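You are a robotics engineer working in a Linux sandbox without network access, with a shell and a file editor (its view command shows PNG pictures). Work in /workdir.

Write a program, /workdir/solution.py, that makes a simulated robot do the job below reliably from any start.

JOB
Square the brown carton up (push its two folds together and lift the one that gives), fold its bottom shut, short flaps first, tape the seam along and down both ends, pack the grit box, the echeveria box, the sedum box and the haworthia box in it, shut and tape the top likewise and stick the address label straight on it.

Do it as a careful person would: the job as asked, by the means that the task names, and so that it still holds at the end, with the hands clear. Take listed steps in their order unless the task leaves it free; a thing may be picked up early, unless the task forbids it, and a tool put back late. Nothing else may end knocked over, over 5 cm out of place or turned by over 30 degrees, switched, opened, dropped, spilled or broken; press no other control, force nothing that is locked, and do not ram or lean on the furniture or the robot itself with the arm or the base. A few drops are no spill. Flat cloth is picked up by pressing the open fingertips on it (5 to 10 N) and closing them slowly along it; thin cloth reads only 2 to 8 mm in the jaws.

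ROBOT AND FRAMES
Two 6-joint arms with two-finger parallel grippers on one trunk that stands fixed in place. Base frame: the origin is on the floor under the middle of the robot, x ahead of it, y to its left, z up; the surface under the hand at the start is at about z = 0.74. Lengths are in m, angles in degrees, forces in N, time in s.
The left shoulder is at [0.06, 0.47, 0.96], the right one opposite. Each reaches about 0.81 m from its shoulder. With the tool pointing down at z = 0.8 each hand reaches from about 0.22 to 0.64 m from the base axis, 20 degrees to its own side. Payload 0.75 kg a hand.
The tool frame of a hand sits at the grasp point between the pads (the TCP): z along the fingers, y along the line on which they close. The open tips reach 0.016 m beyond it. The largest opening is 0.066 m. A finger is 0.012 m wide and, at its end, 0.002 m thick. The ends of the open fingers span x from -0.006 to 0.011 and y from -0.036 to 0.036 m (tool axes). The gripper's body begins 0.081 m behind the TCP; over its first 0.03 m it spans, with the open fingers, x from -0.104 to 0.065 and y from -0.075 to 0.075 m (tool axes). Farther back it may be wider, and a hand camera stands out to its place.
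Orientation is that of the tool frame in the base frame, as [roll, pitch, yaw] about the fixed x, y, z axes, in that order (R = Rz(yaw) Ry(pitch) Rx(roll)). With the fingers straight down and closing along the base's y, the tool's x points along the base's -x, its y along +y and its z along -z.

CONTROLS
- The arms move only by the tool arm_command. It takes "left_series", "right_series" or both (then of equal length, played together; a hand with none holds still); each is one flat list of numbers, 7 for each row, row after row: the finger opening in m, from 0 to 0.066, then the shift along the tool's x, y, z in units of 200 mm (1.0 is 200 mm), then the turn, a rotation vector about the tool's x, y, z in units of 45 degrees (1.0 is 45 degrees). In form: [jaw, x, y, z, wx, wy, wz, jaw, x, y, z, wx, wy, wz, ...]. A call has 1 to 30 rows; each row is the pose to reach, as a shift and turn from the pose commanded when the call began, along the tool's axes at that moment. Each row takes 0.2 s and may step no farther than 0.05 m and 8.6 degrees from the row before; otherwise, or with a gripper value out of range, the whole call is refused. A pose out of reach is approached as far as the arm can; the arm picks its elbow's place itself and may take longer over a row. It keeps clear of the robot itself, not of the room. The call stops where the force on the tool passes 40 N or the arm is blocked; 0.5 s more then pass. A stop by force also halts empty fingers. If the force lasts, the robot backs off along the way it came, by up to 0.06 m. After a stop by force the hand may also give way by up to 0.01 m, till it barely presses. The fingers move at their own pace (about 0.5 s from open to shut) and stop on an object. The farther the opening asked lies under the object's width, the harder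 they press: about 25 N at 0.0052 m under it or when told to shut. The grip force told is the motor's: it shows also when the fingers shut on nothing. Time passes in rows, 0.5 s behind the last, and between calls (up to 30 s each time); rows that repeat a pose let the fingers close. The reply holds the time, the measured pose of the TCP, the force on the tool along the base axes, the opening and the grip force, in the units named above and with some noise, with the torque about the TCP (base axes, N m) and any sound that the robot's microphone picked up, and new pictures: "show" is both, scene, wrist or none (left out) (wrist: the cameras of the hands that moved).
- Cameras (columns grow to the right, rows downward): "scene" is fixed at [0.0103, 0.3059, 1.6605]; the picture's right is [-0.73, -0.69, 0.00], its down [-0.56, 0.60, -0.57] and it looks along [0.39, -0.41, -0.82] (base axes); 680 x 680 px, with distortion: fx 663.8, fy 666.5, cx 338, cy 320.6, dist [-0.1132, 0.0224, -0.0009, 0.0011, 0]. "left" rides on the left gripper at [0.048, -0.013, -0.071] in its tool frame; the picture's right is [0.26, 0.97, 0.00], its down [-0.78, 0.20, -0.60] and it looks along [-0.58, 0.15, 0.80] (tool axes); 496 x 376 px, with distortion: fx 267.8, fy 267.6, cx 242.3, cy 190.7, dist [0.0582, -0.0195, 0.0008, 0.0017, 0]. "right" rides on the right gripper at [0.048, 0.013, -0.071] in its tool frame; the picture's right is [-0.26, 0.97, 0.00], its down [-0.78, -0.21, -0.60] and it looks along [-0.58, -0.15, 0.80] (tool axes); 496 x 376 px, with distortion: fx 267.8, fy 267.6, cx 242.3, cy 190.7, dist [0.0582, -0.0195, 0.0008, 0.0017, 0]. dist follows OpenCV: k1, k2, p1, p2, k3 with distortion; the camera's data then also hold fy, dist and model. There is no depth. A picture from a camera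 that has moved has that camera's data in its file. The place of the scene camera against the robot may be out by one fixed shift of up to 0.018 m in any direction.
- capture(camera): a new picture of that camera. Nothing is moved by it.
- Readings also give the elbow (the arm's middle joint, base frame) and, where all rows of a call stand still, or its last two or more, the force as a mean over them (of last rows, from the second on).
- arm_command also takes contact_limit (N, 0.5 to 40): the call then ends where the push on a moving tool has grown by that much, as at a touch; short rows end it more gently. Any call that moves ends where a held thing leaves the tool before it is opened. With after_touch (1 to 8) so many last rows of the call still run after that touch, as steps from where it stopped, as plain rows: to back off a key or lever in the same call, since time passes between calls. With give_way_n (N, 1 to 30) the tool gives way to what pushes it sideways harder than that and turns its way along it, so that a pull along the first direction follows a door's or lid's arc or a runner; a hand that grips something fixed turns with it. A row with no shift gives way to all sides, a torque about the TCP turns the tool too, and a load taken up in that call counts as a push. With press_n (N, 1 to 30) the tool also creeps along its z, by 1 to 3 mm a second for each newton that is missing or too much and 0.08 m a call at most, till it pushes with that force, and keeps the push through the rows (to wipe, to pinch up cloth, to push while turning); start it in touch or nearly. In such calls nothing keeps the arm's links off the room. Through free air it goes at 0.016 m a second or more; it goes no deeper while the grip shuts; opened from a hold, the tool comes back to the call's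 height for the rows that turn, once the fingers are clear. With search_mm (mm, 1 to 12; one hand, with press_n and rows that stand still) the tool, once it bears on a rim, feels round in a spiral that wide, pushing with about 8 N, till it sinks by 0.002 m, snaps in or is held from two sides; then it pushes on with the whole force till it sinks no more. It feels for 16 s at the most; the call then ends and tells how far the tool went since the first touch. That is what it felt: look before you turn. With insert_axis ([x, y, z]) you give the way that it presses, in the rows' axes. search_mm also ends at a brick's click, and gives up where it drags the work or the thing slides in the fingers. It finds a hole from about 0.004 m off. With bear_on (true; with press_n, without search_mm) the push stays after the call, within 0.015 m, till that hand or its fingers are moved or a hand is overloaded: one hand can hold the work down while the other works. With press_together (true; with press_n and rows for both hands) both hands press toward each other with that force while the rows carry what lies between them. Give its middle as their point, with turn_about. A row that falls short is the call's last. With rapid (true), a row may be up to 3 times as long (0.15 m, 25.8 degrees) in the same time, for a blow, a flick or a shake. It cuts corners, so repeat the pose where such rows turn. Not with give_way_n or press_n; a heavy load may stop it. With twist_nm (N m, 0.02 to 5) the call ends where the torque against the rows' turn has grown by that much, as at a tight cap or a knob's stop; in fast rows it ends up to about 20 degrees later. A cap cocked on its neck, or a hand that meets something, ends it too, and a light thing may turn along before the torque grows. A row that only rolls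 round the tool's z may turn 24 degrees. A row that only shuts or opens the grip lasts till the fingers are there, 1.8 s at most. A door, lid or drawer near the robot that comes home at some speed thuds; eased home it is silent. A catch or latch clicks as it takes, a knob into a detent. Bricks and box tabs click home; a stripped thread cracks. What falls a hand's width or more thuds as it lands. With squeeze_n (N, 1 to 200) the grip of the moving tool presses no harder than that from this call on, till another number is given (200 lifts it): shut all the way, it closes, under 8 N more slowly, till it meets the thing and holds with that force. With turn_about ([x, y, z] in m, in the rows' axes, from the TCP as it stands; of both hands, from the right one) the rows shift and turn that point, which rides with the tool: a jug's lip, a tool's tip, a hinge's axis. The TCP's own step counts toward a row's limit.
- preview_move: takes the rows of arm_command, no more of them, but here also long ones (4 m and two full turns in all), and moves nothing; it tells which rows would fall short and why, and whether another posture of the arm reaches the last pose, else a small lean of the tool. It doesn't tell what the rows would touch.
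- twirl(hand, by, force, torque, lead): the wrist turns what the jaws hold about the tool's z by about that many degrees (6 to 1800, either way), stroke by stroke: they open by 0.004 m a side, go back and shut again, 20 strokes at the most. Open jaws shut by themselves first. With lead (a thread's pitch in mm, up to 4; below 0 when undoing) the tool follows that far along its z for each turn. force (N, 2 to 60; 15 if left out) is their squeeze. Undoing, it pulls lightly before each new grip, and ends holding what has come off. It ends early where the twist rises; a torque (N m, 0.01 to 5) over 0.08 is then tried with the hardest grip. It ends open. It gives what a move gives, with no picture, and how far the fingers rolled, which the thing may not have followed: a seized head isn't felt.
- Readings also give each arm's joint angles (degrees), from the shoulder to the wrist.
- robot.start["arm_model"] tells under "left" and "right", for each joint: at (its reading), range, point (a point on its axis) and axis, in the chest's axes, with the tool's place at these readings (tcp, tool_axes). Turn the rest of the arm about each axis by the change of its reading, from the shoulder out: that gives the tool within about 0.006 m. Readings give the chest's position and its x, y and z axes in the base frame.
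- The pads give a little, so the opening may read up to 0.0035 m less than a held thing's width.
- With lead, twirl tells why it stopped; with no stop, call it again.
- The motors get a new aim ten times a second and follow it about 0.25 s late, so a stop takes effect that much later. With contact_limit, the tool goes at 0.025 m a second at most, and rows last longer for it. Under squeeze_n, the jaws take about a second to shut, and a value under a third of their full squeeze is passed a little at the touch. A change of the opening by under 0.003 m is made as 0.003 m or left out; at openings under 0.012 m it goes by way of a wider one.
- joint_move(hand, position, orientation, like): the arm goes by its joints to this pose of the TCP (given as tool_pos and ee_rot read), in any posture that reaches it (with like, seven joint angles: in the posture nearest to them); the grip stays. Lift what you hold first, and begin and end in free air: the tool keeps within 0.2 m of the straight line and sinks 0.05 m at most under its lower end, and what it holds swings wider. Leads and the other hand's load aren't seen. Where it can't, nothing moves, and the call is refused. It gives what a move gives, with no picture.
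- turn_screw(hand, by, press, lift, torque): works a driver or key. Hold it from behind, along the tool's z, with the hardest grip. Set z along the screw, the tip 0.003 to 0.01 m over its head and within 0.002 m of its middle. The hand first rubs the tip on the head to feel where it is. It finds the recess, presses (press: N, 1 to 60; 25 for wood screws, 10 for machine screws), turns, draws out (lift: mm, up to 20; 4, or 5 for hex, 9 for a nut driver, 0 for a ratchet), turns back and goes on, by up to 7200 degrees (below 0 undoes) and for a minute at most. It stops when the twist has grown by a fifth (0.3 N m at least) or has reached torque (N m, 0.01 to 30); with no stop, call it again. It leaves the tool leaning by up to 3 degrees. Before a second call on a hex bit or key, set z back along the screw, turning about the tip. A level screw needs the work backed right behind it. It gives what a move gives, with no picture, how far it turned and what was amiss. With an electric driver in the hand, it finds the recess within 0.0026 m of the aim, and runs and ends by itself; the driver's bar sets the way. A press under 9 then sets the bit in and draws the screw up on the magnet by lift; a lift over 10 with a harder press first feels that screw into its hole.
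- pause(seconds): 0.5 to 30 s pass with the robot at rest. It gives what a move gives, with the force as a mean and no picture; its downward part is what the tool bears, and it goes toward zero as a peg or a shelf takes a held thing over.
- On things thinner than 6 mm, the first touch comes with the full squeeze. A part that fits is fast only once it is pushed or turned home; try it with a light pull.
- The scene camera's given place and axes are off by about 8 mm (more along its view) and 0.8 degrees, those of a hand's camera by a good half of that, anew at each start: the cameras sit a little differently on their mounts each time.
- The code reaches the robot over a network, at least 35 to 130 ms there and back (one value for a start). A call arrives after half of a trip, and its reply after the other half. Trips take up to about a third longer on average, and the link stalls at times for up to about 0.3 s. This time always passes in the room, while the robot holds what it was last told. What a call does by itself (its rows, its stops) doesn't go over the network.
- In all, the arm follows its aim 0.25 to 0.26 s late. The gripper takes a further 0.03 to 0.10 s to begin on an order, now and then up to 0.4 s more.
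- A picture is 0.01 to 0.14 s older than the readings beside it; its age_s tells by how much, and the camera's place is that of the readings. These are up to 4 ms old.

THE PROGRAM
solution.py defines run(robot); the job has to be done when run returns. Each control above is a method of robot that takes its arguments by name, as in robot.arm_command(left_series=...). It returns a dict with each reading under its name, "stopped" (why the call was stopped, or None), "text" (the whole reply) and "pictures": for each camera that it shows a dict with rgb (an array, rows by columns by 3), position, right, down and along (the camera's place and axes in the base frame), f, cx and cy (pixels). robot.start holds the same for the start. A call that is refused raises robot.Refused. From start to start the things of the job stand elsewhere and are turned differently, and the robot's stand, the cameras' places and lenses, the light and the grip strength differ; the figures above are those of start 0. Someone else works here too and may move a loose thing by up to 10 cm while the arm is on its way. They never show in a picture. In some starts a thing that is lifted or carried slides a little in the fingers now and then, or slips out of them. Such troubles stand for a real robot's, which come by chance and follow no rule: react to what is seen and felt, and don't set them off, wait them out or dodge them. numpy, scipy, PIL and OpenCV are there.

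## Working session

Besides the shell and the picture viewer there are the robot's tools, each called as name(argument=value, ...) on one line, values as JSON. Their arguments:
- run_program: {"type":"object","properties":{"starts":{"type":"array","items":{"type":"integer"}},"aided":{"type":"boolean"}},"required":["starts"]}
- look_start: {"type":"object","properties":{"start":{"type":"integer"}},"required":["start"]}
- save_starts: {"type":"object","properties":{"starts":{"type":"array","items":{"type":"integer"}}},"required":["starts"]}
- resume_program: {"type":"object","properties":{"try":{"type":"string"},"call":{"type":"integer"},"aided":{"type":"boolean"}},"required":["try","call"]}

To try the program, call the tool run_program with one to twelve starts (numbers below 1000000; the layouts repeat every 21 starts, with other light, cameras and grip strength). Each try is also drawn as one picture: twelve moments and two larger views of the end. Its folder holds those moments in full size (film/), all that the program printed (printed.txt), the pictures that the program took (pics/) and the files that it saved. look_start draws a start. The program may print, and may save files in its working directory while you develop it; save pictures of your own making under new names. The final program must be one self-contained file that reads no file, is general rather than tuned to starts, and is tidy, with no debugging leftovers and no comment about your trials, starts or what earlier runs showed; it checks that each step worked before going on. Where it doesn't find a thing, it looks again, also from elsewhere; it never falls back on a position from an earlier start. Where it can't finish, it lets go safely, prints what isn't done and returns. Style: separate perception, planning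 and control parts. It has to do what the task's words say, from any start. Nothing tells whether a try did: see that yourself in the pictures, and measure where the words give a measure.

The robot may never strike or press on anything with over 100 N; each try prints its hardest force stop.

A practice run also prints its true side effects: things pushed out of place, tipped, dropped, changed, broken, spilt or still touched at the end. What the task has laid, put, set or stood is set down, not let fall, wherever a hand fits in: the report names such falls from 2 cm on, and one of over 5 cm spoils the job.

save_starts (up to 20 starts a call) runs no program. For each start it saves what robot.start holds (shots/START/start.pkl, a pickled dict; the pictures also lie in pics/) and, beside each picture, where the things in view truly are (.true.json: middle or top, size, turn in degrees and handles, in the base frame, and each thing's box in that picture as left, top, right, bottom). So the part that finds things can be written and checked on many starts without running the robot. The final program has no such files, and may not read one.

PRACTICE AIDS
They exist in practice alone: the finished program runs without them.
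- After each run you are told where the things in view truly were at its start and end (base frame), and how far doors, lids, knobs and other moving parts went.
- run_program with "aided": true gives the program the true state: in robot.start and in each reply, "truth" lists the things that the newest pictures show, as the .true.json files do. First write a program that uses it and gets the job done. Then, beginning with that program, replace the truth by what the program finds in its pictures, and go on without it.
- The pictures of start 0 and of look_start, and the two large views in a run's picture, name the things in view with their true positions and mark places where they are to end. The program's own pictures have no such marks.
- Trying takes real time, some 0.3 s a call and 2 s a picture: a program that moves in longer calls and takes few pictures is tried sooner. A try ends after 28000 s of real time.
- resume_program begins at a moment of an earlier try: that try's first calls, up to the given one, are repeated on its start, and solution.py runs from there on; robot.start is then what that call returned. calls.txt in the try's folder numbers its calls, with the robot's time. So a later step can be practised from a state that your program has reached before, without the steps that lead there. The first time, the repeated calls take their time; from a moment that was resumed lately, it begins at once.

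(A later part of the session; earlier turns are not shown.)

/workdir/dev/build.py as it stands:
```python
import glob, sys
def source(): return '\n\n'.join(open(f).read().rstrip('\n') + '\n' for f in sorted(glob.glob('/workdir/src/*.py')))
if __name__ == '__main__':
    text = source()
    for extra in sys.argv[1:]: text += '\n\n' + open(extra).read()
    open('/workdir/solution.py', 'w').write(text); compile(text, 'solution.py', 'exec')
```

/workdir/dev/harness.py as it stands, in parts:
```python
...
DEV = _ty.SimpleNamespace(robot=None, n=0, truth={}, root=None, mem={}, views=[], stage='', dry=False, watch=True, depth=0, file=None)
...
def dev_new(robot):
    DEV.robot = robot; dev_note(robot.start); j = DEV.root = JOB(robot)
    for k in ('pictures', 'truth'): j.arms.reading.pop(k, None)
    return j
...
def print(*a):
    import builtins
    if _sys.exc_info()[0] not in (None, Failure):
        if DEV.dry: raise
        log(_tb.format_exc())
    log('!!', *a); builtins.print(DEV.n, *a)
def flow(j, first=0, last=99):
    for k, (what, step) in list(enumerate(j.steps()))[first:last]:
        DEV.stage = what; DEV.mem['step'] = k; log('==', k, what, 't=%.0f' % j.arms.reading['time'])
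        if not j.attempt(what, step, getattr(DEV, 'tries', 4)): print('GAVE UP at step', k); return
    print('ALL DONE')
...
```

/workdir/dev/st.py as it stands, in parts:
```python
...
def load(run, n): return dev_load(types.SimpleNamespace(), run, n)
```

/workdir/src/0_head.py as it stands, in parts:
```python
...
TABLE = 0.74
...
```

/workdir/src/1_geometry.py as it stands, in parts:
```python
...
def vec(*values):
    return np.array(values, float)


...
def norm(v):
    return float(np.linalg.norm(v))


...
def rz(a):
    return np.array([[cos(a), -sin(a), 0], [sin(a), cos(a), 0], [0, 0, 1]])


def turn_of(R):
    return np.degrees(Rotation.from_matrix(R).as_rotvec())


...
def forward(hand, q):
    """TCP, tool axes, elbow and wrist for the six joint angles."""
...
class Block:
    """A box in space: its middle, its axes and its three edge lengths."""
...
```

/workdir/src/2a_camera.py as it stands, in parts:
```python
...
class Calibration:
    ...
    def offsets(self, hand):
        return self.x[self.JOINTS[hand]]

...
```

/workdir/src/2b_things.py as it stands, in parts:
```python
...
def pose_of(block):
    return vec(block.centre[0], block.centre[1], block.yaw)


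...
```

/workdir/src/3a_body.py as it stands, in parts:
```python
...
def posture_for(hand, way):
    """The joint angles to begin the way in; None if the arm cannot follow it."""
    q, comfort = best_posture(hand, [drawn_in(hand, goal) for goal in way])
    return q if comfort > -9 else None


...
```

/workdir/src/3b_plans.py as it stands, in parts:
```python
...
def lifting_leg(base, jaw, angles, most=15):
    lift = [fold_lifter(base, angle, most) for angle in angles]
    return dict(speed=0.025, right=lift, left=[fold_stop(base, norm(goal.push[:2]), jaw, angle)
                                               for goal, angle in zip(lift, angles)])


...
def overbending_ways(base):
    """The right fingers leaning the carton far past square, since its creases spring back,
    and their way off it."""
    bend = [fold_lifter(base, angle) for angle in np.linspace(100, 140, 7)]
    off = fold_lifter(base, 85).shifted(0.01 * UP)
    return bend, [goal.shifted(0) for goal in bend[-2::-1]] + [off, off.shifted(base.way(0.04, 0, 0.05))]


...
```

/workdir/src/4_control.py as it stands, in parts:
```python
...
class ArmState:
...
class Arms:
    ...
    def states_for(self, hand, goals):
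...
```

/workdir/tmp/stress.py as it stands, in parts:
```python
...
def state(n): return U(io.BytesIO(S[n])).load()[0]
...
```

```bash
cd /workdir && for d in runs/082_* runs/07[5-8]_*; do [ -f $d/log.txt ] && { echo $d; grep -E "^[0-9]+ raise_fold" $d/log.txt | cut -c1-125 | sed -n 1,3p; }; done 2>/dev/null | head -60; grep -n "class Cover" -A60 src/*.py | cut -d- -f3- | head -75
cat > tmp/e.py <<'E'
def trial(robot):
    DEV.tries = 1
    flow(dev_new(robot), 0, 2)
E
python3 dev/build.py dev/harness.py tmp/e.py
```

```text
runs/082_start44
241 raise_fold L e[-2 -1 1] F[-4 6 11] w1 R e[0 -9 -4] F[-7 -12 8] w0 | [436 -96 820] -79 Z[1.0 0.2 0.0] bbf=0 fbf=0 lbf=0 lw
243 raise_fold L e[-2 -1 -2] F[4 -4 -3] w4 | [433 -87 817] -80 Z[1.0 0.2 0.0] bbf=0 fbf=0 lbf=0 lw=100 rbf=0
248 raise_fold R e[-4 5 4] F[-3 -6 6] w0 | [424 -23 796] -80 Z[1.0 0.2 0.0] bbf=0 fbf=0 lbf=0 lw=135 rbf=0
runs/082_start45
240 raise_fold L e[-2 -1 0] F[-3 3 10] w1 R e[0 -8 -4] F[-6 -13 7] w0 | [417 -96 820] -81 Z[1.0 0.2 0.0] bbf=0 fbf=0 lbf=0 lw
242 raise_fold L e[0 1 -2] F[4 -3 -3] w3 | [414 -88 817] -81 Z[1.0 0.2 0.0] bbf=0 fbf=0 lbf=0 lw=99 rbf=0
247 raise_fold R e[-4 5 5] F[-5 -8 6] w0 | [406 -24 796] -81 Z[1.0 0.2 0.0] bbf=0 fbf=0 lbf=0 lw=135 rbf=0
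runs/082_start47
319 raise_fold L e[1 0 1] F[2 0 6] w3 R e[-2 -3 -3] F[-9 -11 8] w0 | [446 -84 820] -87 Z[1.0 0.1 -0.0] bbf=0 fbf=0 lbf=0 lw=9
321 raise_fold L e[0 -2 -2] F[4 -2 -2] w4 | [444 -80 818] -87 Z[1.0 0.1 0.0] bbf=0 fbf=0 lbf=0 lw=98 rbf=0
325 raise_fold R e[-3 5 5] F[-7 -10 5] w0 | [443 -16 796] -87 Z[1.0 0.0 0.0] bbf=0 fbf=0 lbf=0 lw=135 rbf=0
runs/082_start48
220 raise_fold L e[2 1 0] F[1 3 5] w2 R e[-1 -5 -2] F[-7 -10 6] w0 | [434 -132 820] -86 Z[1.0 0.1 -0.0] bbf=0 fbf=0 lbf=0 lw=
222 raise_fold L e[0 -2 -1] F[4 -4 -3] w3 | [432 -128 818] -86 Z[1.0 0.1 0.0] bbf=0 fbf=0 lbf=0 lw=98 rbf=0?
227 raise_fold R e[-2 3 6] F[-6 -10 8] w0 | [428 -66 796] -86 Z[1.0 0.1 0.0] bbf=0 fbf=0 lbf=0 lw=135 rbf=0
runs/082_start53
277 raise_fold L e[1 1 0] F[0 2 8] w1 R e[-2 -4 -3] F[-7 -11 6] w0 | [420 -103 820] -95 Z[1.0 -0.1 -0.0] bbf=0 fbf=0 lbf=0 lw
279 raise_fold L e[0 0 -2] F[4 -3 -3] w3 | [420 -99 818] -95 Z[1.0 -0.1 -0.0] bbf=0 fbf=0 lbf=0 lw=98 rbf=0
283 raise_fold R e[-2 5 6] F[-6 -8 6] w0 | [426 -35 796] -95 Z[1.0 -0.1 0.0] bbf=0 fbf=0 lbf=0 lw=135 rbf=0
runs/082_start59
219 raise_fold L e[1 1 0] F[0 2 6] w2 R e[2 -8 -4] F[-6 -11 8] w0 | [452 -102 820] -76 Z[1.0 0.2 -0.0] bbf=0 fbf=0 lbf=0 lw=9
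221 raise_fold L e[1 0 -1] F[3 -3 -4] w3 | [448 -94 817] -76 Z[1.0 0.2 -0.0] bbf=0 fbf=1 lbf=0 lw=101 rbf=0
226 raise_fold R e[-2 5 6] F[-6 -9 6] w0 | [436 -31 796] -76 Z[1.0 0.2 0.0] bbf=0 fbf=1 lbf=0 lw=135 rbf=0
runs/082_start67
245 raise_fold L e[-5 -1 -1] F[-3 7 7] w3 R e[-2 -4 -1] F[-6 -8 10] w0 | [422 -170 820] -89 Z[1.0 0.0 0.0] bbf=0 fbf=0 lbf=0 
247 raise_fold L e[1 -1 -1] F[5 -4 -3] w4 | [422 -163 818] -89 Z[1.0 0.0 0.0] bbf=0 fbf=0 lbf=0 lw=98 rbf=0
252 raise_fold R e[-2 3 6] F[-6 -7 8] w0 | [422 -102 796] -89 Z[1.0 0.0 -0.0] bbf=0 fbf=0 lbf=0 lw=135 rbf=0
runs/082_start75
316 raise_fold L e[2 1 2] F[1 3 4] w1 R e[-1 -7 -4] F[-8 -10 7] w0 | [448 -150 820] -92 Z[1.0 -0.0 -0.0] bbf=0 fbf=0 lbf=0 lw
318 raise_fold L e[0 0 -1] F[5 -4 -3] w3 | [446 -144 818] -92 Z[1.0 -0.0 -0.0] bbf=0 fbf=0 lbf=0 lw=99 rbf=0
323 raise_fold R e[-2 4 6] F[-5 -8 6] w0 | [449 -80 796] -92 Z[1.0 -0.0 0.0] bbf=0 fbf=0 lbf=0 lw=135 rbf=0
runs/075_start1
262 raise_fold L e[-2 1 -4] F[0 2 7] w1 R e[-3 -3 -4] F[-6 -10 5] w0 | [410 -87 820] -83 Z[1.0 0.1 0.0] bbf=0 fbf=0 lbf=0 lw=
264 raise_fold L e[-1 -1 -1] F[2 -3 -3] w2 | [410 -84 818] -83 Z[1.0 0.1 -0.0] bbf=0 fbf=0 lbf=0 lw=97 rbf=0
269 raise_fold R e[-3 3 4] F[-6 -8 6] w0 | [404 -22 796] -83 Z[1.0 0.1 -0.0] bbf=0 fbf=0 lbf=0 lw=135 rbf=0
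runs/075_start19
259 raise_fold L e[0 1 -1] F[0 3 4] w1 R e[0 -6 -4] F[-7 -11 5] w0 | [449 -120 820] -86 Z[1.0 0.1 0.0] bbf=0 fbf=0 lbf=0 lw=9
261 raise_fold L e[0 -2 -1] F[4 -3 -2] w2 | [448 -114 818] -86 Z[1.0 0.1 -0.0] bbf=0 fbf=0 lbf=0 lw=98 rbf=0
266 raise_fold R e[-3 4 6] F[-6 -8 5] w0 | [446 -52 796] -87 Z[1.0 0.1 0.0] bbf=0 fbf=0 lbf=0 lw=135 rbf=0
runs/075_start2
222 raise_fold L e[-1 0 1] F[-4 4 11] w2 R e[1 -9 -2] F[-6 -12 9] w0 | [436 -97 820] -80 Z[1.0 0.2 -0.0] bbf=0 fbf=0 lbf=0 lw
224 raise_fold L e[-2 -1 -1] F[4 -3 -2] w3 | [433 -87 817] -80 Z[1.0 0.2 0.0] bbf=0 fbf=0 lbf=0 lw=100 rbf=0
229 raise_fold R e[-3 5 5] F[-7 -10 5] w0 | [426 -24 796] -80 Z[1.0 0.2 -0.0] bbf=0 fbf=0 lbf=0 lw=135 rbf=0
runs/075_start20
284 raise_fold L e[2 1 1] F[0 3 5] w1 R e[-2 -4 -4] F[-6 -10 7] w0 | [440 -112 820] -87 Z[1.0 0.1 -0.0] bbf=0 fbf=0 lbf=0 lw=
286 raise_fold L e[0 0 0] F[4 -3 -2] w3 | [438 -106 818] -87 Z[1.0 0.1 0.0] bbf=0 fbf=0 lbf=0 lw=97 rbf=0
291 raise_fold R e[-3 5 5] F[-6 -9 5] w0 | [436 -44 796] -86 Z[1.0 0.1 0.0] bbf=0 fbf=0 lbf=0 lw=135 rbf=0
runs/075_start4
280 raise_fold L e[1 2 -3] F[3 -2 2] w0 R e[-1 -4 -3] F[-6 -9 9] w0 | [416 -162 820] -87 Z[1.0 0.1 -0.0] bbf=0 fbf=0 lbf=0 lw
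282 raise_fold L e[1 -1 -1] F[4 -4 -2] w2 | [416 -156 818] -87 Z[1.0 0.1 0.0] bbf=0 fbf=0 lbf=0 lw=97 rbf=0
287 raise_fold R e[-2 3 6] F[-4 -6 7] w0 | [412 -96 796] -87 Z[1.0 0.1 0.0] bbf=0 fbf=0 lbf=0 lw=135 rbf=0
runs/075_start5
225 raise_fold L e[-2 -1 1] F[1 -1 6] w2 R e[0 -8 -6] F[-6 -10 5] w0 | [442 -101 820] -71 Z[0.9 0.3 -0.0] bbf=0 fbf=0 lbf=0 l
227 raise_fold L e[0 0 -1] F[3 -4 -4] w4 | [438 -94 817] -71 Z[0.9 0.3 0.0] bbf=0 fbf=0 lbf=0 lw=99 rbf=0
232 raise_fold R e[-4 5 5] F[-5 -10 5] w0 | [418 -34 796] -70 Z[0.9 0.3 0.0] bbf=0 fbf=0 lbf=0 lw=135 rbf=0
runs/075_start6
222 raise_fold L e[0 1 -1] F[2 0 2] w2 R e[-2 -5 -3] F[-7 -10 6] w0 | [442 -138 820] -93 Z[1.0 -0.1 0.0] bbf=0 fbf=0 lbf=0 lw
224 raise_fold L e[0 -1 -1] F[6 -4 -2] w3 | [441 -131 818] -94 Z[1.0 -0.1 0.0] bbf=0 fbf=0 lbf=0 lw=98 rbf=0
229 raise_fold R e[-3 4 5] F[-6 -9 4] w0 | [446 -68 796] -94 Z[1.0 -0.1 0.0] bbf=0 fbf=0 lbf=0 lw=135 rbf=0
```

run_program(starts=[94], aided=true)

```text
start 94: the program ran to its end; ended at 351 s after 306 calls; force stops 0; side effects: none; picture: runs/100_start94/film.png
truly, at the start (base frame, m): brown carton middle [0.44, -0.105, 0.742], turned -76.0 degrees; grit box middle [0.581, 0.243, 0.756], turned -111.0 degrees; brown carton inside top [0.399, -0.115, 0.818], turned -76.0 degrees; echeveria box middle [0.383, 0.095, 0.76], turned -169.0 degrees; sedum box middle [0.444, 0.252, 0.76], turned 82.0 degrees; haworthia box middle [0.525, 0.133, 0.76], turned 48.0 degrees; address label middle [0.667, 0.105, 0.815], turned -87.0 degrees; brown carton left bottom flap middle [0.352, -0.091, 0.748], turned to 0.0 degrees (shut 90.0, open 0.0); brown carton front bottom flap middle [0.356, -0.126, 0.742], turned to 0.0 degrees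 (shut 90.0, open 0.0); brown carton left wall middle [0.432, -0.071, 0.748], turned to 2.0 degrees (shut 90.0, open 0.0); brown carton back bottom flap middle [0.392, -0.271, 0.751], turned to 0.0 degrees (shut 90.0, open 0.0); brown carton back wall middle [0.476, -0.25, 0.751], turned to 178.0 degrees (shut 90.0, open 0.0); brown carton left top flap middle [0.512, -0.051, 0.748], turned to 0.0 degrees (shut 90.0, open 0.0); brown carton right bottom flap middle [0.405, -0.304, 0.744], turned to -0.0 degrees (shut 90.0, open 0.0); brown carton front top flap middle [0.524, -0.084, 0.742], turned to 0.0 degrees (shut 90.0, open 0.0); brown carton right wall middle [0.485, -0.285, 0.744], turned to 2.0 degrees (shut 90.0, open 0.0)
truly, at the end (base frame, m): brown carton middle [0.438, -0.121, 0.742], turned -68.0 degrees; grit box middle [0.581, 0.243, 0.756], turned -111.0 degrees; brown carton inside top [0.399, -0.137, 0.818], turned -68.0 degrees; echeveria box middle [0.377, 0.323, 0.76], turned -119.0 degrees; sedum box middle [0.444, 0.252, 0.76], turned 82.0 degrees; haworthia box middle [0.495, 0.355, 0.76], turned 1.0 degrees; address label middle [0.667, 0.105, 0.815], turned -87.0 degrees; brown carton right bottom flap middle [0.433, -0.323, 0.745], turned to 0.2 degrees (shut 90.0, open 0.0); brown carton back bottom flap middle [0.416, -0.292, 0.751], turned to 0.1 degrees (shut 90.0, open 0.0); red tape gun middle [0.597, -0.526, 0.769], turned -1.0 degrees; brown carton right wall middle [0.509, -0.292, 0.744], turned to 2.0 degrees (shut 90.0, open 0.0); brown carton back wall middle [0.496, -0.26, 0.751], turned to 178.0 degrees (shut 90.0, open 0.0)
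truly, parts that move: brown carton left bottom flap turns from 90 (shut) to 0 (open) degrees: 0 at the start, 0 to 0 on the way, 0 at the end; brown carton front bottom flap turns from 90 (shut) to 0 (open) degrees: 0 at the start, 0 to 0.1 on the way, 0.1 at the end; brown carton left wall turns from 90 (shut) to 0 (open) degrees: 2 at the start, 2 to 5.2 on the way, 2 at the end; brown carton back bottom flap turns from 90 (shut) to 0 (open) degrees: 0 at the start, 0 to 0.1 on the way, 0.1 at the end; brown carton back wall turns from 90 (shut) to 0 (open) degrees: 178 at the start, 174.8 to 178 on the way, 178 at the end; brown carton left top flap turns from 90 (shut) to 0 (open) degrees: 0 at the start, 0 to 0.1 on the way, 0.1 at the end; brown carton right bottom flap turns from 90 (shut) to 0 (open) degrees: -0 at the start, -0.1 to 0.2 on the way, 0.2 at the end; brown carton front top flap turns from 90 (shut) to 0 (open) degrees: 0 at the start, 0 to 0.1 on the way, 0.1 at the end
295 Could not square the carton up: a move was stopped: stopped in row 7 (right hand): the arm was blocked (hand on something outside); the commanded pose is now the measured one.
306 GAVE UP at step 1
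306 end at call 306 real 503 s
```

```bash
cd /workdir && cp old/solution_099.py solution.py; awk '$1>=255' runs/100_start94/log.txt | cut -c1-190; grep -n "def aim" -A8 src/1_geometry.py; grep -n "^def tip_goal" -A10 src/*.py;  grep -n "^def touch_goal" -A12 src/*.py
```

```text
256    see flat locate find 3 [461 -170] -68.6 sure 2.11 
256    squaring_place [434 -100] -68.6 -> [435 -110] -68.0 0.2s
263    see flat refit shows_at 3 [466 -172] -67.9 sure 2.15 
265 place_flat L e[1 1 3] F[-2 1 2] w66 R e[0 0 3] F[0 0 2] w66 | [458 -168 746] -69 Z[0.9 0.4 -0.0] bbf=0 fbf=0 lbf=0 lw=2 rbf=0
267 place_flat L e[3 2 4] F[-4 5 4] w66 R e[0 7 8] F[-2 0 8] w66 | [460 -170 746] -69 Z[0.9 0.4 0.0] bbf=0 fbf=0 lbf=0 lw=2 rbf=0
269 place_flat L e[0 2 -3] F[1 0 -2] w66 R e[-1 -1 -3] F[0 0 -3] w66 | [460 -171 746] -69 Z[0.9 0.4 -0.0] bbf=0 fbf=0 lbf=0 lw=2 rbf=0
277    see flat locate find 3 [463 -174] -69.0 sure 2.10 
277    squaring_place [436 -104] -69.0 -> [436 -104] -69.0 0.1s
287    see flat refit shows_at 3 [471 -172] -71.2 sure 2.09 
289 open_flat L e[1 2 1] F[-2 2 4] w2 R e[3 -1 3] F[1 0 1] w0 | [460 -171 746] -69 Z[0.9 0.4 -0.0] bbf=0 fbf=0 lbf=0 lw=2 rbf=0
291 open_flat L e[0 3 0] F[-6 11 17] w3 R e[-1 -2 1] F[-1 -1 10] w0 | [460 -171 746] -69 Z[0.9 0.4 -0.0] bbf=0 fbf=0 lbf=0 lw=2 rbf=0
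293 open_flat L e[0 2 0] F[-9 14 15] w2 R e[-2 2 -1] F[10 -10 -2] w0 | [455 -160 747] -69 Z[0.9 0.4 0.0] bbf=0 fbf=0 lbf=0 lw=2 rbf=0
294    ODD arm_command {'stopped': 'stopped in row 7 (right hand): the arm was blocked (hand on something outside); the commanded pose is now the measured one'}
295 open_flat L e[0 0 0] F[2 -1 -1] w2 R e[0 0 0] F[-1 -2 0] w0 | [456 -160 754] -69 Z[0.9 0.4 -0.0] bbf=0 fbf=0 lbf=0 lw=5 rbf=0
295 !! Could not square the carton up: a move was stopped: stopped in row 7 (right hand): the arm was blocked (hand on something outside); the commanded pose is now the measured one.
297 retrace L e[-6 -10 7] F[-3 3 2] w2 R e[-7 37 9] F[-5 -2 2] w0 | [458 -170 748] -67 Z[0.9 0.4 -0.0] bbf=0 fbf=0 lbf=0 lw=2 rbf=0
298    MOVED brown carton [0.428, -0.101, 0.745] -67.0 -> [0.438, -0.121, 0.742] -68.0 tilt 0 since 297 hand 0.16
299 retrace L e[-1 -5 8] F[-1 0 -4] w2 R e[2 2 5] F[0 0 -4] w0 | [467 -190 746] -68 Z[0.9 0.4 0.0] bbf=0 fbf=0 lbf=0 lw=2 rbf=0
306 !! GAVE UP at step 1
306 !! end at call 306 real 503 s
61:def aim(yaw, lean, roll=0):
62-    """Tool pointing down, its tip leaned toward the azimuth `yaw`, rolled about itself."""
63-    return rz(yaw) @ ry(180 - lean) @ rz(roll)
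64-
65-
66-def frame(z, y):
67-    """Axes with the given z, and y as near to the given y as can be."""
68-    z = unit(z)
69-    y = unit(y - z * np.dot(y, z))
src/1_geometry.py:185:def tip_goal(tip, R, jaw=None, push=(0, 0, 0)):
src/1_geometry.py-186-    """The goal that puts the middle between the fingertips at `tip`."""
src/1_geometry.py-187-    return Goal(tip - R[:, 2] * TIP, R, jaw, vec(*push))
src/1_geometry.py-188-
src/1_geometry.py-189-
src/1_geometry.py-190-def touch_goal(point, normal, R, force=0.0, jaw=0.0):
src/1_geometry.py-191-    """The goal where the fingertips bear on a face at `point`, against its normal."""
src/1_geometry.py-192-    across = R.T @ normal
src/1_geometry.py-193-    corner = vec(0.0025 - 0.006 * np.clip(4 * across[0], -1, 1),
src/1_geometry.py-194-                 0 if jaw else -0.002 * np.clip(4 * across[1], -1, 1), TIP)
src/1_geometry.py-195-    return Goal(point - R @ corner, R, jaw, -force * normal)
src/1_geometry.py:190:def touch_goal(point, normal, R, force=0.0, jaw=0.0):
src/1_geometry.py-191-    """The goal where the fingertips bear on a face at `point`, against its normal."""
src/1_geometry.py-192-    across = R.T @ normal
src/1_geometry.py-193-    corner = vec(0.0025 - 0.006 * np.clip(4 * across[0], -1, 1),
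src/1_geometry.py-194-                 0 if jaw else -0.002 * np.clip(4 * across[1], -1, 1), TIP)
src/1_geometry.py-195-    return Goal(point - R @ corner, R, jaw, -force * normal)
```

```bash
cd /workdir && cat src/4_control.py
```

```text
# ----------------------------------------------------------------------------
# Control
# ----------------------------------------------------------------------------

STIFFNESS = np.radians(vec(80, 215, 215, 55, 105, 26))
FRICTION_LAG = vec(0.2, 0.52, 0.35, 0.12, 0.11, 0.2)
SAG = vec(0, 0.17, 0.13, 0.7, 0.45, 0.9)
ROW_TIME = 0.2


def joint_torques(hand, q, force, point):
    axes, points = joint_axes(hand, q)
    return (axes * np.cross(point - points, force)).sum(1)


def gravity_torques(hand, q):
    _, R, elbow, wrist = forward(hand, q)
    links = ((7.8, 0.3 * SHOULDER[hand] + 0.7 * elbow, 2), (7.2, 0.4 * elbow + 0.6 * wrist, 4),
             (7.8, wrist + R @ vec(-0.012, 0, 0.085), 6))
    return sum(joint_torques(hand, q, -weight * UP, centre) * (np.arange(6) < joints)
               for weight, centre, joints in links)


@dataclass
class Load:
    """What a hand holds, in the tool's axes."""
    weight: float = 0.0
    centre: np.ndarray = field(default_factory=lambda: np.zeros(3))
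    point: np.ndarray = field(default_factory=lambda: vec(0, 0, TIP))      # where it pushes
    outline: np.ndarray = field(default_factory=lambda: np.zeros((0, 3)))


@dataclass
class ArmState:
    goal: Goal          # where the tool truly is to be
    q: np.ndarray       # the true joint angles for that
    sent: Goal          # the pose that the robot was last told
    drift: np.ndarray   # which way each joint last moved, from -1 to 1


class Arms:
    """Moves the arms to true poses, making up for offsets, sag, friction and softness."""

    def __init__(self, robot, calibration):
        self.robot, self.calibration = robot, calibration
        self.reading = dict(robot.start)
        self.load = {hand: Load() for hand in HANDS}
        self.settled = True
        self.heard = ""
        self.trail = []         # the goals that each hand has had since it was last in free air
        self.state = {}
        for hand in HANDS:
            self.state[hand] = ArmState(None, None, self.read_pose(hand, OPEN), np.zeros(6))
            self.rest_here(hand)

    def call(self, name, **arguments):
        reply = getattr(self.robot, name)(**arguments)
        self.reading.update(reply)
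        self.heard += reply.get("heard") or ""
        self.settled = name in ("pause", "capture")
        return reply

    def read_joints(self, hand):
        return np.delete(np.array(self.reading[hand + "_joint angles"], float), 2)

    def read_pose(self, hand, jaw=None):
        R = Rotation.from_euler("xyz", self.reading[hand + "_ee_rot"], degrees=True).as_matrix()
        return Goal(np.array(self.reading[hand + "_tool_pos"], float), R, jaw)

    def joints(self, hand):
        return self.read_joints(hand) + self.calibration.offsets(hand)

    def pose(self, hand):
        """Where the tool truly is."""
        return Goal(*forward(hand, self.joints(hand))[:2], self.state[hand].sent.jaw)

    def goal(self, hand):
        return self.state[hand].goal

    def opening(self, hand):
        return self.reading[hand + "_grip_width"]

    def force(self, hand):
        return np.array(self.reading[hand + "_force"], float)

    def rest_here(self, hand):
        self.state[hand].goal, self.state[hand].q = self.pose(hand), self.joints(hand)

    def view(self, name):
        """A new picture, placed by the calibration and with the arms marked in it."""
        if not self.settled:
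            self.pause(0.5)
        picture = self.call("capture", camera=name)["pictures"][name]
        view = View(name, picture, None if name == "scene" else self.read_joints(name))
        self.calibration.place(view)
        hide_robot(view, {h: self.joints(h) for h in HANDS}, {h: self.opening(h) for h in HANDS})
        return view

    def pause(self, seconds):
        self.call("pause", seconds=seconds)

    def order(self, hand, q, goal, drift):
        """The joint angles to ask for, so that the joints come to q."""
        tcp, R = forward(hand, q)[:2]
        load = self.load[hand]
        torque = (joint_torques(hand, q, goal.push, tcp + R @ load.point)
                  + joint_axes(hand, q)[0] @ goal.twist
                  + joint_torques(hand, q, load.weight * UP, tcp + R @ load.centre))
        return (q - self.calibration.offsets(hand) - SAG * gravity_torques(hand, q)
                + FRICTION_LAG * drift + torque / STIFFNESS)

    def swing(self, hand, q):
        """Go to these joint angles through free air; False if the arm has not come to them."""
        state = self.state[hand]
        drift = np.clip(state.drift + (q - state.q) / FRICTION_LAG, -1, 1)
        goal = Goal(*forward(hand, q)[:2], state.sent.jaw)
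        asked = self.order(hand, q, goal, drift)
        p, R = forward(hand, asked)[:2]
        try:
            reply = self.call("joint_move", hand=hand, position=p.tolist(),
                              orientation=Rotation.from_matrix(R).as_euler("xyz", True).tolist(),
                              like=np.insert(asked, 2, 0).tolist())
        except self.robot.Refused:
            return False
        self.state[hand] = ArmState(goal, q, Goal(p, R, goal.jaw), drift)
        if reply["stopped"]:
            self.halted(hand)
            raise Failure(f"the {hand} arm was stopped on its way: {reply['stopped']}")
        if np.abs(self.joints(hand) - q).max() > 8:
            self.rest_here(hand)
            return False
        return True

    def halted(self, hand):
        self.state[hand].sent = self.read_pose(hand, self.state[hand].sent.jaw)
        self.rest_here(hand)

    def spheres(self, hand, q=None):
        return body_spheres(hand, self.state[hand].q if q is None else q, self.opening(hand),
                            self.load[hand].outline)

    def travel(self, hand, q, blocks):
        """Go to these joint angles, round the blocks and the other arm:
        in ever shorter swings, and where the robot refuses these, in a glide."""
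        room = Room(blocks, self.spheres(OTHER[hand]))
        for stride in (0.6, 0.4, 0.25, 0.15):
            start = self.state[hand].q
            legs = find_way(start, q, lambda q: room.gap(*self.spheres(hand, q)))
            if legs is None:
                break
            if all(self.swing(hand, stop) for a, b in zip([start] + legs, legs)
                   for stop in stops_between(a, b, stride)):
                self.end_trail(hand)
                return
        if self.state[hand].q[4] * q[4] < 0:
            raise Failure(f"the {hand} arm finds no free way")
        self.glide(hand, Goal(*forward(hand, q)[:2], self.goal(hand).jaw), blocks)

    def glide(self, hand, goal, blocks):
        """Go smoothly to a goal, round the blocks and the other arm, with the wrist bent one way."""
        room, start = Room(blocks, self.spheres(OTHER[hand])), self.state[hand].q
        end = inverse(hand, drawn_in(hand, goal).p, goal.R, start[4] < 0)

        def gap(q):
            bend = q[4] * np.sign(start[4])
            return min(room.gap(*self.spheres(hand, q)), bend / 500)

        legs = None if end is None else find_way(start, end, gap, 0.035)
        if legs is None:
            raise Failure(f"the {hand} arm finds no free way")
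        self.move(**{hand: joint_way(hand, [start] + legs, goal.jaw)})
        self.end_trail(hand)

    def end_trail(self, hand):
        self.trail = [{h: goal for h, goal in row.items() if h != hand}
                      for row in self.trail if set(row) != {hand}]

    def leave_by(self, hand, shift):
        """Have the hand back out by this shift, and not the way it came."""
        self.end_trail(hand)
        self.trail.append({hand: self.goal(hand).shifted(shift)})

    def retrace(self):
        """Lead the hands back the way they came, as far as they can follow it.
        A stop leaves their last orders unknown, so there they are given a pose outright."""
        trail = self.trail[::-1]
        for hands, rows in itertools.groupby(trail, key=tuple):
            ways = zip(*(row.values() for row in rows))
            with suppress(Failure):
                self.move(**dict(zip(hands, map(list, ways))), speed=0.1)
        self.trail = []
        for hand in set().union(*trail):
            self.swing(hand, self.state[hand].q)

    def move(self, speed=0.15, spin=35, hold=1, options=None, **ways):
        """Lead the hands through their goals, together."""
        ways = {hand: way if isinstance(way, list) else [way] for hand, way in ways.items()}
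        goals = {hand: [self.goal(hand)] for hand in ways}
        for k in range(max(map(len, ways.values()))):
            legs = {hand: (goals[hand][-1], way[min(k, len(way) - 1)])
                    for hand, way in ways.items()}
            count = max(steps_between(a, b, speed * ROW_TIME, spin * ROW_TIME)
                        for a, b in legs.values())
            for hand, (a, b) in legs.items():
                goals[hand] += between(a, b if b.jaw is not None else replace(b, jaw=a.jaw), count)
        states = {hand: self.states_for(hand, way[1:] + way[-1:] * hold)
                  for hand, way in goals.items()}
        rows = self.rows_for(states)
        size = math.ceil(len(rows) / math.ceil(len(rows) / 30))
        for k in range(0, len(rows), size):
            self.play(rows[k:k + size], options or {})

    def states_for(self, hand, goals):
        states = [self.state[hand]]
        for goal in goals:
            last, goal = states[-1], drawn_in(hand, goal)
            q = inverse_near(hand, goal.p, goal.R, last.q)
            if joint_margin(q) < -4:
                raise Failure(f"the {hand} arm cannot reach {np.round(goal.p, 3)}")
            drift = np.clip(last.drift + (q - last.q) / FRICTION_LAG, -1, 1)
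            asked = np.clip(self.order(hand, q, goal, drift), JOINT_LOW + 1, JOINT_HIGH - 1)
            states.append(ArmState(goal, q, Goal(*forward(hand, asked)[:2], goal.jaw), drift))
        return states

    @staticmethod
    def rows_for(states):
        """One state of each moving arm a row; steps that are too long are divided."""
        rows = []
        for k in range(1, len(next(iter(states.values())))):
            count = max(steps_between(s[k - 1].sent, s[k].sent, 0.047, 8.2)
                        for s in states.values())
            parts = {hand: between(s[k - 1].sent, s[k].sent, count) for hand, s in states.items()}
            rows += [{hand: replace(states[hand][k], sent=parts[hand][i]) for hand in states}
                     for i in range(count)]
        return rows

    def play(self, rows, options):
        arguments = dict(options)
        for hand in rows[0]:
            start = self.state[hand].sent
            arguments[hand + "_series"] = [
                float(value) for sent in (row[hand].sent for row in rows)
                for value in (sent.jaw, *((sent.p - start.p) @ start.R / 0.2),
                              *(turn_of(start.R.T @ sent.R) / 45))]
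        try:
            reply = self.call("arm_command", **arguments)
        except self.robot.Refused as refusal:
            raise Failure(f"a move was refused: {refusal}") from refusal
        stop = reply["stopped"] or next((key for key in reply if "out of reach" in key), None)
        goals = [{hand: state.goal for hand, state in row.items()} for row in [self.state] + rows]
        goals[0] = {hand: goals[0][hand] for hand in rows[0]}
        self.state.update(rows[-1])
        if stop:
            misses = [sum(norm(goal.p - self.pose(hand).p) for hand, goal in row.items()) for row in goals]
            self.trail += goals[:1 + np.argmin(misses)]
            for hand in rows[0]:
                self.halted(hand)
                if "left the tool" in stop and hand + " hand" in stop:
                    self.load[hand] = Load()
                    self.leave_by(hand, 0.03 * UP - 0.04 * self.goal(hand).R[:, 2])
            raise Failure(f"a move was stopped: {stop}")
        self.trail += goals[:-1]

    def perform(self, legs):
        for leg in legs:
            self.move(**leg)

    def give(self, hand, direction):
        """How far the fingertips yield for each newton along a direction."""
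        state = self.state[hand]
        levers = joint_torques(hand, state.q, direction, state.goal.tip)
        return math.radians(levers @ (levers / STIFFNESS))

    def lag(self, hand):
        """How far the point that pushes is behind its goal."""
        goal, pose = self.goal(hand), self.pose(hand)
        return goal.p - pose.p + (goal.R - pose.R) @ self.load[hand].point

    def lead(self, most, speed=0.05, **ways):
        """Go from goal to goal, pushing harder or less hard, by up to `most`, as the lag shows."""
        extra = dict.fromkeys(ways, 0.0)
        for goals in zip(*ways.values()):
            pushing = {hand: unit(goal.push) for hand, goal in zip(ways, goals) if goal.push.any()}
            self.move(speed, hold=0, **{
                hand: replace(goal, push=goal.push + extra[hand] * pushing.get(hand, 0))
                for hand, goal in zip(ways, goals)})
            for hand, along in pushing.items():
                more = 0.7 * (self.lag(hand) @ along) / self.give(hand, along)
                extra[hand] = np.clip(extra[hand] + np.clip(more, -2, 3), -3, most)

    def lower(self, hand, goal, steps=4):
        """Sink to the goal in short steps, but not on past a touch."""
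        for step in between(self.goal(hand), goal, steps):
            if self.force(hand)[2] < 12 and self.lag(hand)[2] > -0.012:
                self.move(**{hand: step}, speed=0.02)

    def grip(self, hand, jaw, squeeze=200, rows=3):
        self.move(**{hand: replace(self.goal(hand), jaw=jaw)}, hold=rows,
                  options={"squeeze_n": squeeze})
        return self.opening(hand)
```

```bash
cd /workdir && cat dev/st.py | head -20; cat > tmp/lead.py <<'E'
from st import *
j = load('100_start94', 293); j = j or DEV.root; a = j.arms
print(pose_of(j.base), a.state['right'].q, a.calibration.offsets('right'), a.calibration.offsets('left'))
def lead(hand, goals, q0=None):
    q = posture_for(hand, goals) if q0 is None else q0
    a.state[hand] = ArmState(goals[0], q, goals[0], np.zeros(6))
    out = []
    for s in a.states_for(hand, goals)[1:]:
        read = forward(hand, s.q - a.calibration.offsets(hand))
        out.append('%d/%d' % (1000 * norm(s.sent.p - read[0]), norm(turn_of(read[1].T @ s.sent.R))))
    return ' '.join(out)
q0 = a.state['right'].q
for x, y, yaw in ((.436,-.104,-69), (.436,-.104,-80), (.436,-.15,-69), (.41,-.15,-69), (.425,-.15,-80), (.425,-.15,-92), (.445,-.19,-68), (.445,-.11,-92)):
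    base = Block(vec(x, y, TABLE), rz(yaw), np.zeros(3))
    for F in (15, 22):
        print(x, y, yaw, F, lead('right', lifting_leg(base, .0037, (5, 6, 6.5, 7, 12, 20, 28), F)['right'], q0))
    print('      later', lead('right', lifting_leg(base, .0037, (34, 55, 70, 78, 84, 90, 93))['right'] + overbending_ways(base)[0], q0))
E
./py tmp/lead.py; grep -h "open_flat L" runs/082_*/log.txt runs/075_*/log.txt | awk 'NR%4==0' | cut -c1-140 | head -24; cat runs/*/printed.txt | grep -c "square the carton"; grep -l "square the carton" runs/*/printed.txt | tail -12
```

```text
"""offline: load a saved state.  from st import *; j = load('036', 124)"""
import sys, pickle, types; sys.path.insert(0, '/workdir/dev')
import build as _b
exec(compile(_b.source() + open('/workdir/dev/harness.py').read(), 'all_src', 'exec'))
DEV.dry = True
def load(run, n): return dev_load(types.SimpleNamespace(), run, n)
293 [  0.4324  -0.0935 -69.    ] [ 11.9633  43.0926  83.8215   9.6906  54.7395 -14.7541] [-0.1564  0.0964 -0.5381 -0.779   1.0986  0.6099] [-0.2193 -0.1534 -0.1219  1.7135 -0.9441 -2.5121]
293 0.436 -0.104 -69 15 53/4 53/4 53/4 53/4 56/4 49/4 41/3
293 0.436 -0.104 -69 22 76/6 76/6 76/6 76/6 79/6 60/5 41/3
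293       later 34/3 23/2 23/2 22/2 13/1 13/1 14/1 14/1 14/1 14/1 15/1 16/1 17/1 17/2
293 0.436 -0.104 -80 15 43/3 43/3 43/3 43/3 45/3 41/3 35/3
293 0.436 -0.104 -80 22 61/5 61/5 62/5 62/5 64/5 50/4 35/3
293       later 27/2 21/2 19/2 15/1 12/1 12/1 13/1 13/1 13/1 13/1 14/1 15/1 16/2 17/2
293 0.436 -0.15 -69 15 49/4 49/4 49/4 49/4 51/4 45/3 37/3
293 0.436 -0.15 -69 22 71/6 71/6 71/6 71/6 74/6 56/4 37/3
293       later 27/2 20/2 19/1 19/2 17/1 12/1 13/1 13/1 13/1 13/1 14/1 15/1 16/1 16/2
293 0.41 -0.15 -69 15 44/3 44/3 44/3 45/3 46/3 40/3 34/2
293 0.41 -0.15 -69 22 64/5 64/5 64/5 65/5 67/5 50/4 34/2
293       later 24/2 19/2 18/2 17/1 14/1 12/1 12/1 12/1 12/1 12/1 13/1 14/1 15/1 15/2
293 0.425 -0.15 -80 15 38/3 39/3 39/3 39/3 41/3 36/3 32/3
293 0.425 -0.15 -80 22 55/4 56/4 56/4 56/4 58/5 45/4 32/3
293       later 22/2 19/2 19/2 16/2 11/1 11/1 12/1 12/1 12/1 12/1 12/1 14/1 15/1 15/1
293 0.425 -0.15 -92 15 29/2 29/2 29/2 29/2 32/3 30/3 26/3
293 0.425 -0.15 -92 22 42/3 42/3 42/3 42/3 45/4 36/3 26/3
293       later 18/2 17/2 13/1 12/1 10/1 9/1 10/1 10/1 10/1 11/1 11/1 13/1 14/1 14/1
293 0.445 -0.19 -68 15 49/4 50/4 50/4 51/4 52/4 46/3 38/3
293 0.445 -0.19 -68 22 71/6 72/6 72/6 73/6 75/6 57/4 38/3
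293       later 29/3 19/1 19/2 19/2 14/1 12/1 13/1 13/1 13/1 13/1 13/1 14/1 15/1 15/1
293 0.445 -0.11 -92 15 34/3 34/3 34/3 34/3 37/3 34/3 30/3
293 0.445 -0.11 -92 22 48/4 48/4 48/4 49/4 52/4 41/4 30/3
293       later 23/2 19/2 13/1 14/1 11/1 10/1 11/1 11/1 11/1 12/1 12/1 14/1 16/2 16/2
238 open_flat L e[-3 -1 1] F[-3 9 10] w1 R e[1 0 1] F[2 -9 0] w0 | [446 -164 780] -80 Z[1.0 0.2 0.0] bbf=0 fbf=0? lbf=0 lw=30 rbf=0
237 open_flat L e[-2 -2 0] F[-2 6 8] w1 R e[1 1 2] F[1 -10 0] w0 | [426 -165 780] -81 Z[1.0 0.2 0.0] bbf=0 fbf=0 lbf=0 lw=29 rbf=0
259 open_flat L e[0 0 0] F[5 3 7] w2 R e[2 -8 1] F[-1 -13 0] w0 | [453 -164 780] -89 Z[1.0 0.0 0.0] bbf=0 fbf=0 lbf=0 lw=2 rbf=0
312 open_flat L e[1 3 0] F[-7 8 18] w3 R e[-2 -1 -2] F[2 0 2] w0 | [447 -180 746] -87 Z[1.0 0.0 -0.0] bbf=0 fbf=0 lbf=0 lw=2 rbf=0
213 open_flat L e[2 3 0] F[-3 6 13] w3 R e[-1 -1 0] F[-1 0 8] w0 | [438 -226 746] -86 Z[1.0 0.1 -0.0] bbf=0 fbf=0? lbf=0 lw=2 rbf=0?
235 open_flat L e[-3 0 0] F[-7 8 14] w4 R e[-2 -1 -1] F[0 -1 6] w0 | [406 -201 746] -96 Z[1.0 -0.1 0.0] bbf=0 fbf=0 lbf=0 lw=2 rbf=0
245 open_flat L e[-1 0 -3] F[4 -3 -2] w5 | [408 -194 746] -95 Z[1.0 -0.1 0.0] bbf=0 fbf=0 lbf=0 lw=2 rbf=0
274 open_flat L e[1 0 0] F[3 6 9] w2 R e[2 0 2] F[-1 -11 -1] w0 | [412 -172 780] -95 Z[1.0 -0.1 -0.0] bbf=0 fbf=0 lbf=0 lw=29 rbf=0
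216 open_flat L e[1 0 0] F[0 6 7] w1 R e[1 0 1] F[2 -11 -1] w0 | [466 -172 780] -76 Z[1.0 0.2 0.0] bbf=0 fbf=0? lbf=0 lw=29 rbf=0
242 open_flat L e[-6 -1 -2] F[-5 15 12] w2 R e[1 1 4] F[0 -9 0] w0 | [424 -237 783] -88 Z[1.0 0.0 0.0] bbf=0 fbf=0 lbf=0 lw=31 rbf=0?
313 open_flat L e[1 0 1] F[5 3 8] w1 R e[1 2 2] F[-2 -9 0] w0 | [442 -221 780] -93 Z[1.0 -0.0 0.0] bbf=0 fbf=0? lbf=0 lw=29 rbf=0
202 open_flat L e[-1 1 -4] F[0 3 4] w2 R e[3 -8 0] F[1 -13 -1] w0 | [419 -162 781] -82 Z[1.0 0.1 0.0] bbf=0 fbf=0 lbf=0 lw=2 rbf=0
255 open_flat L e[-3 3 -4] F[-4 5 10] w2 R e[-2 1 -3] F[0 0 2] w0 | [419 -180 746] -83 Z[1.0 0.1 -0.0] bbf=0 fbf=0 lbf=0 lw=2 rbf=0
217 open_flat L e[0 4 -1] F[-5 8 14] w4 R e[-2 -1 -1] F[0 0 4] w0 | [450 -228 746] -87 Z[1.0 0.0 -0.0] bbf=0 fbf=0? lbf=0 lw=2 rbf=0
227 open_flat L e[0 -1 -2] F[5 -3 -2] w4 | [450 -213 746] -87 Z[1.0 0.0 0.0] bbf=0 fbf=0 lbf=0 lw=2 rbf=0
256 open_flat L e[0 0 -1] F[3 4 6] w1 R e[1 3 3] F[2 -9 0] w0 | [452 -190 782] -86 Z[1.0 0.1 0.0] bbf=0 fbf=0 lbf=0 lw=30 rbf=0
219 open_flat L e[-1 -1 1] F[-2 9 10] w1 R e[1 1 2] F[1 -10 0] w0 | [446 -165 780] -80 Z[1.0 0.2 0.0] bbf=0 fbf=0? lbf=0 lw=30 rbf=0
231 open_flat L e[2 0 1] F[2 5 6] w2 R e[2 -7 1] F[0 -13 -1] w0 | [443 -202 780] -87 Z[1.0 0.1 0.0] bbf=0 fbf=0? lbf=0 lw=2 rbf=0
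277 open_flat L e[2 3 1] F[-5 7 13] w2 R e[-1 -1 0] F[0 -1 8] w0 | [442 -206 746] -87 Z[1.0 0.0 0.0] bbf=0 fbf=0? lbf=0 lw=2 rbf=0
216 open_flat L e[0 5 -2] F[-8 12 15] w5 R e[-1 -1 -2] F[1 0 2] w0 | [420 -255 746] -87 Z[1.0 0.0 0.0] bbf=0 fbf=0? lbf=0 lw=2 rbf=0
226 open_flat L e[0 0 -1] F[6 -5 -2] w5 | [420 -242 746] -87 Z[1.0 0.0 -0.0] bbf=0 fbf=0? lbf=0 lw=2 rbf=0
277 open_flat L e[1 1 -3] F[4 1 5] w0 R e[0 3 1] F[0 -8 -1] w0 | [420 -230 782] -87 Z[1.0 0.1 -0.0] bbf=0 fbf=0? lbf=0 lw=30 rbf=0
222 open_flat L e[-2 -2 0] F[-2 5 7] w2 R e[-2 1 0] F[2 -10 0] w0 | [464 -168 780] -71 Z[0.9 0.3 -0.0] bbf=0 fbf=0 lbf=0 lw=29 rbf=0?
219 open_flat L e[-1 0 -2] F[0 9 8] w1 R e[1 1 1] F[-2 -10 -1] w0 | [436 -208 780] -94 Z[1.0 -0.1 -0.0] bbf=0 fbf=0 lbf=0 lw=29 rbf=0
32
runs/073_start19/printed.txt
runs/073_start2/printed.txt
runs/073_start20/printed.txt
runs/077_start13/printed.txt
runs/079_start54/printed.txt
runs/081_start45/printed.txt
runs/081_start47/printed.txt
runs/081_start48/printed.txt
runs/085_start74/printed.txt
runs/091_start76/printed.txt
runs/099_start94/printed.txt
runs/100_start94/printed.txt
```

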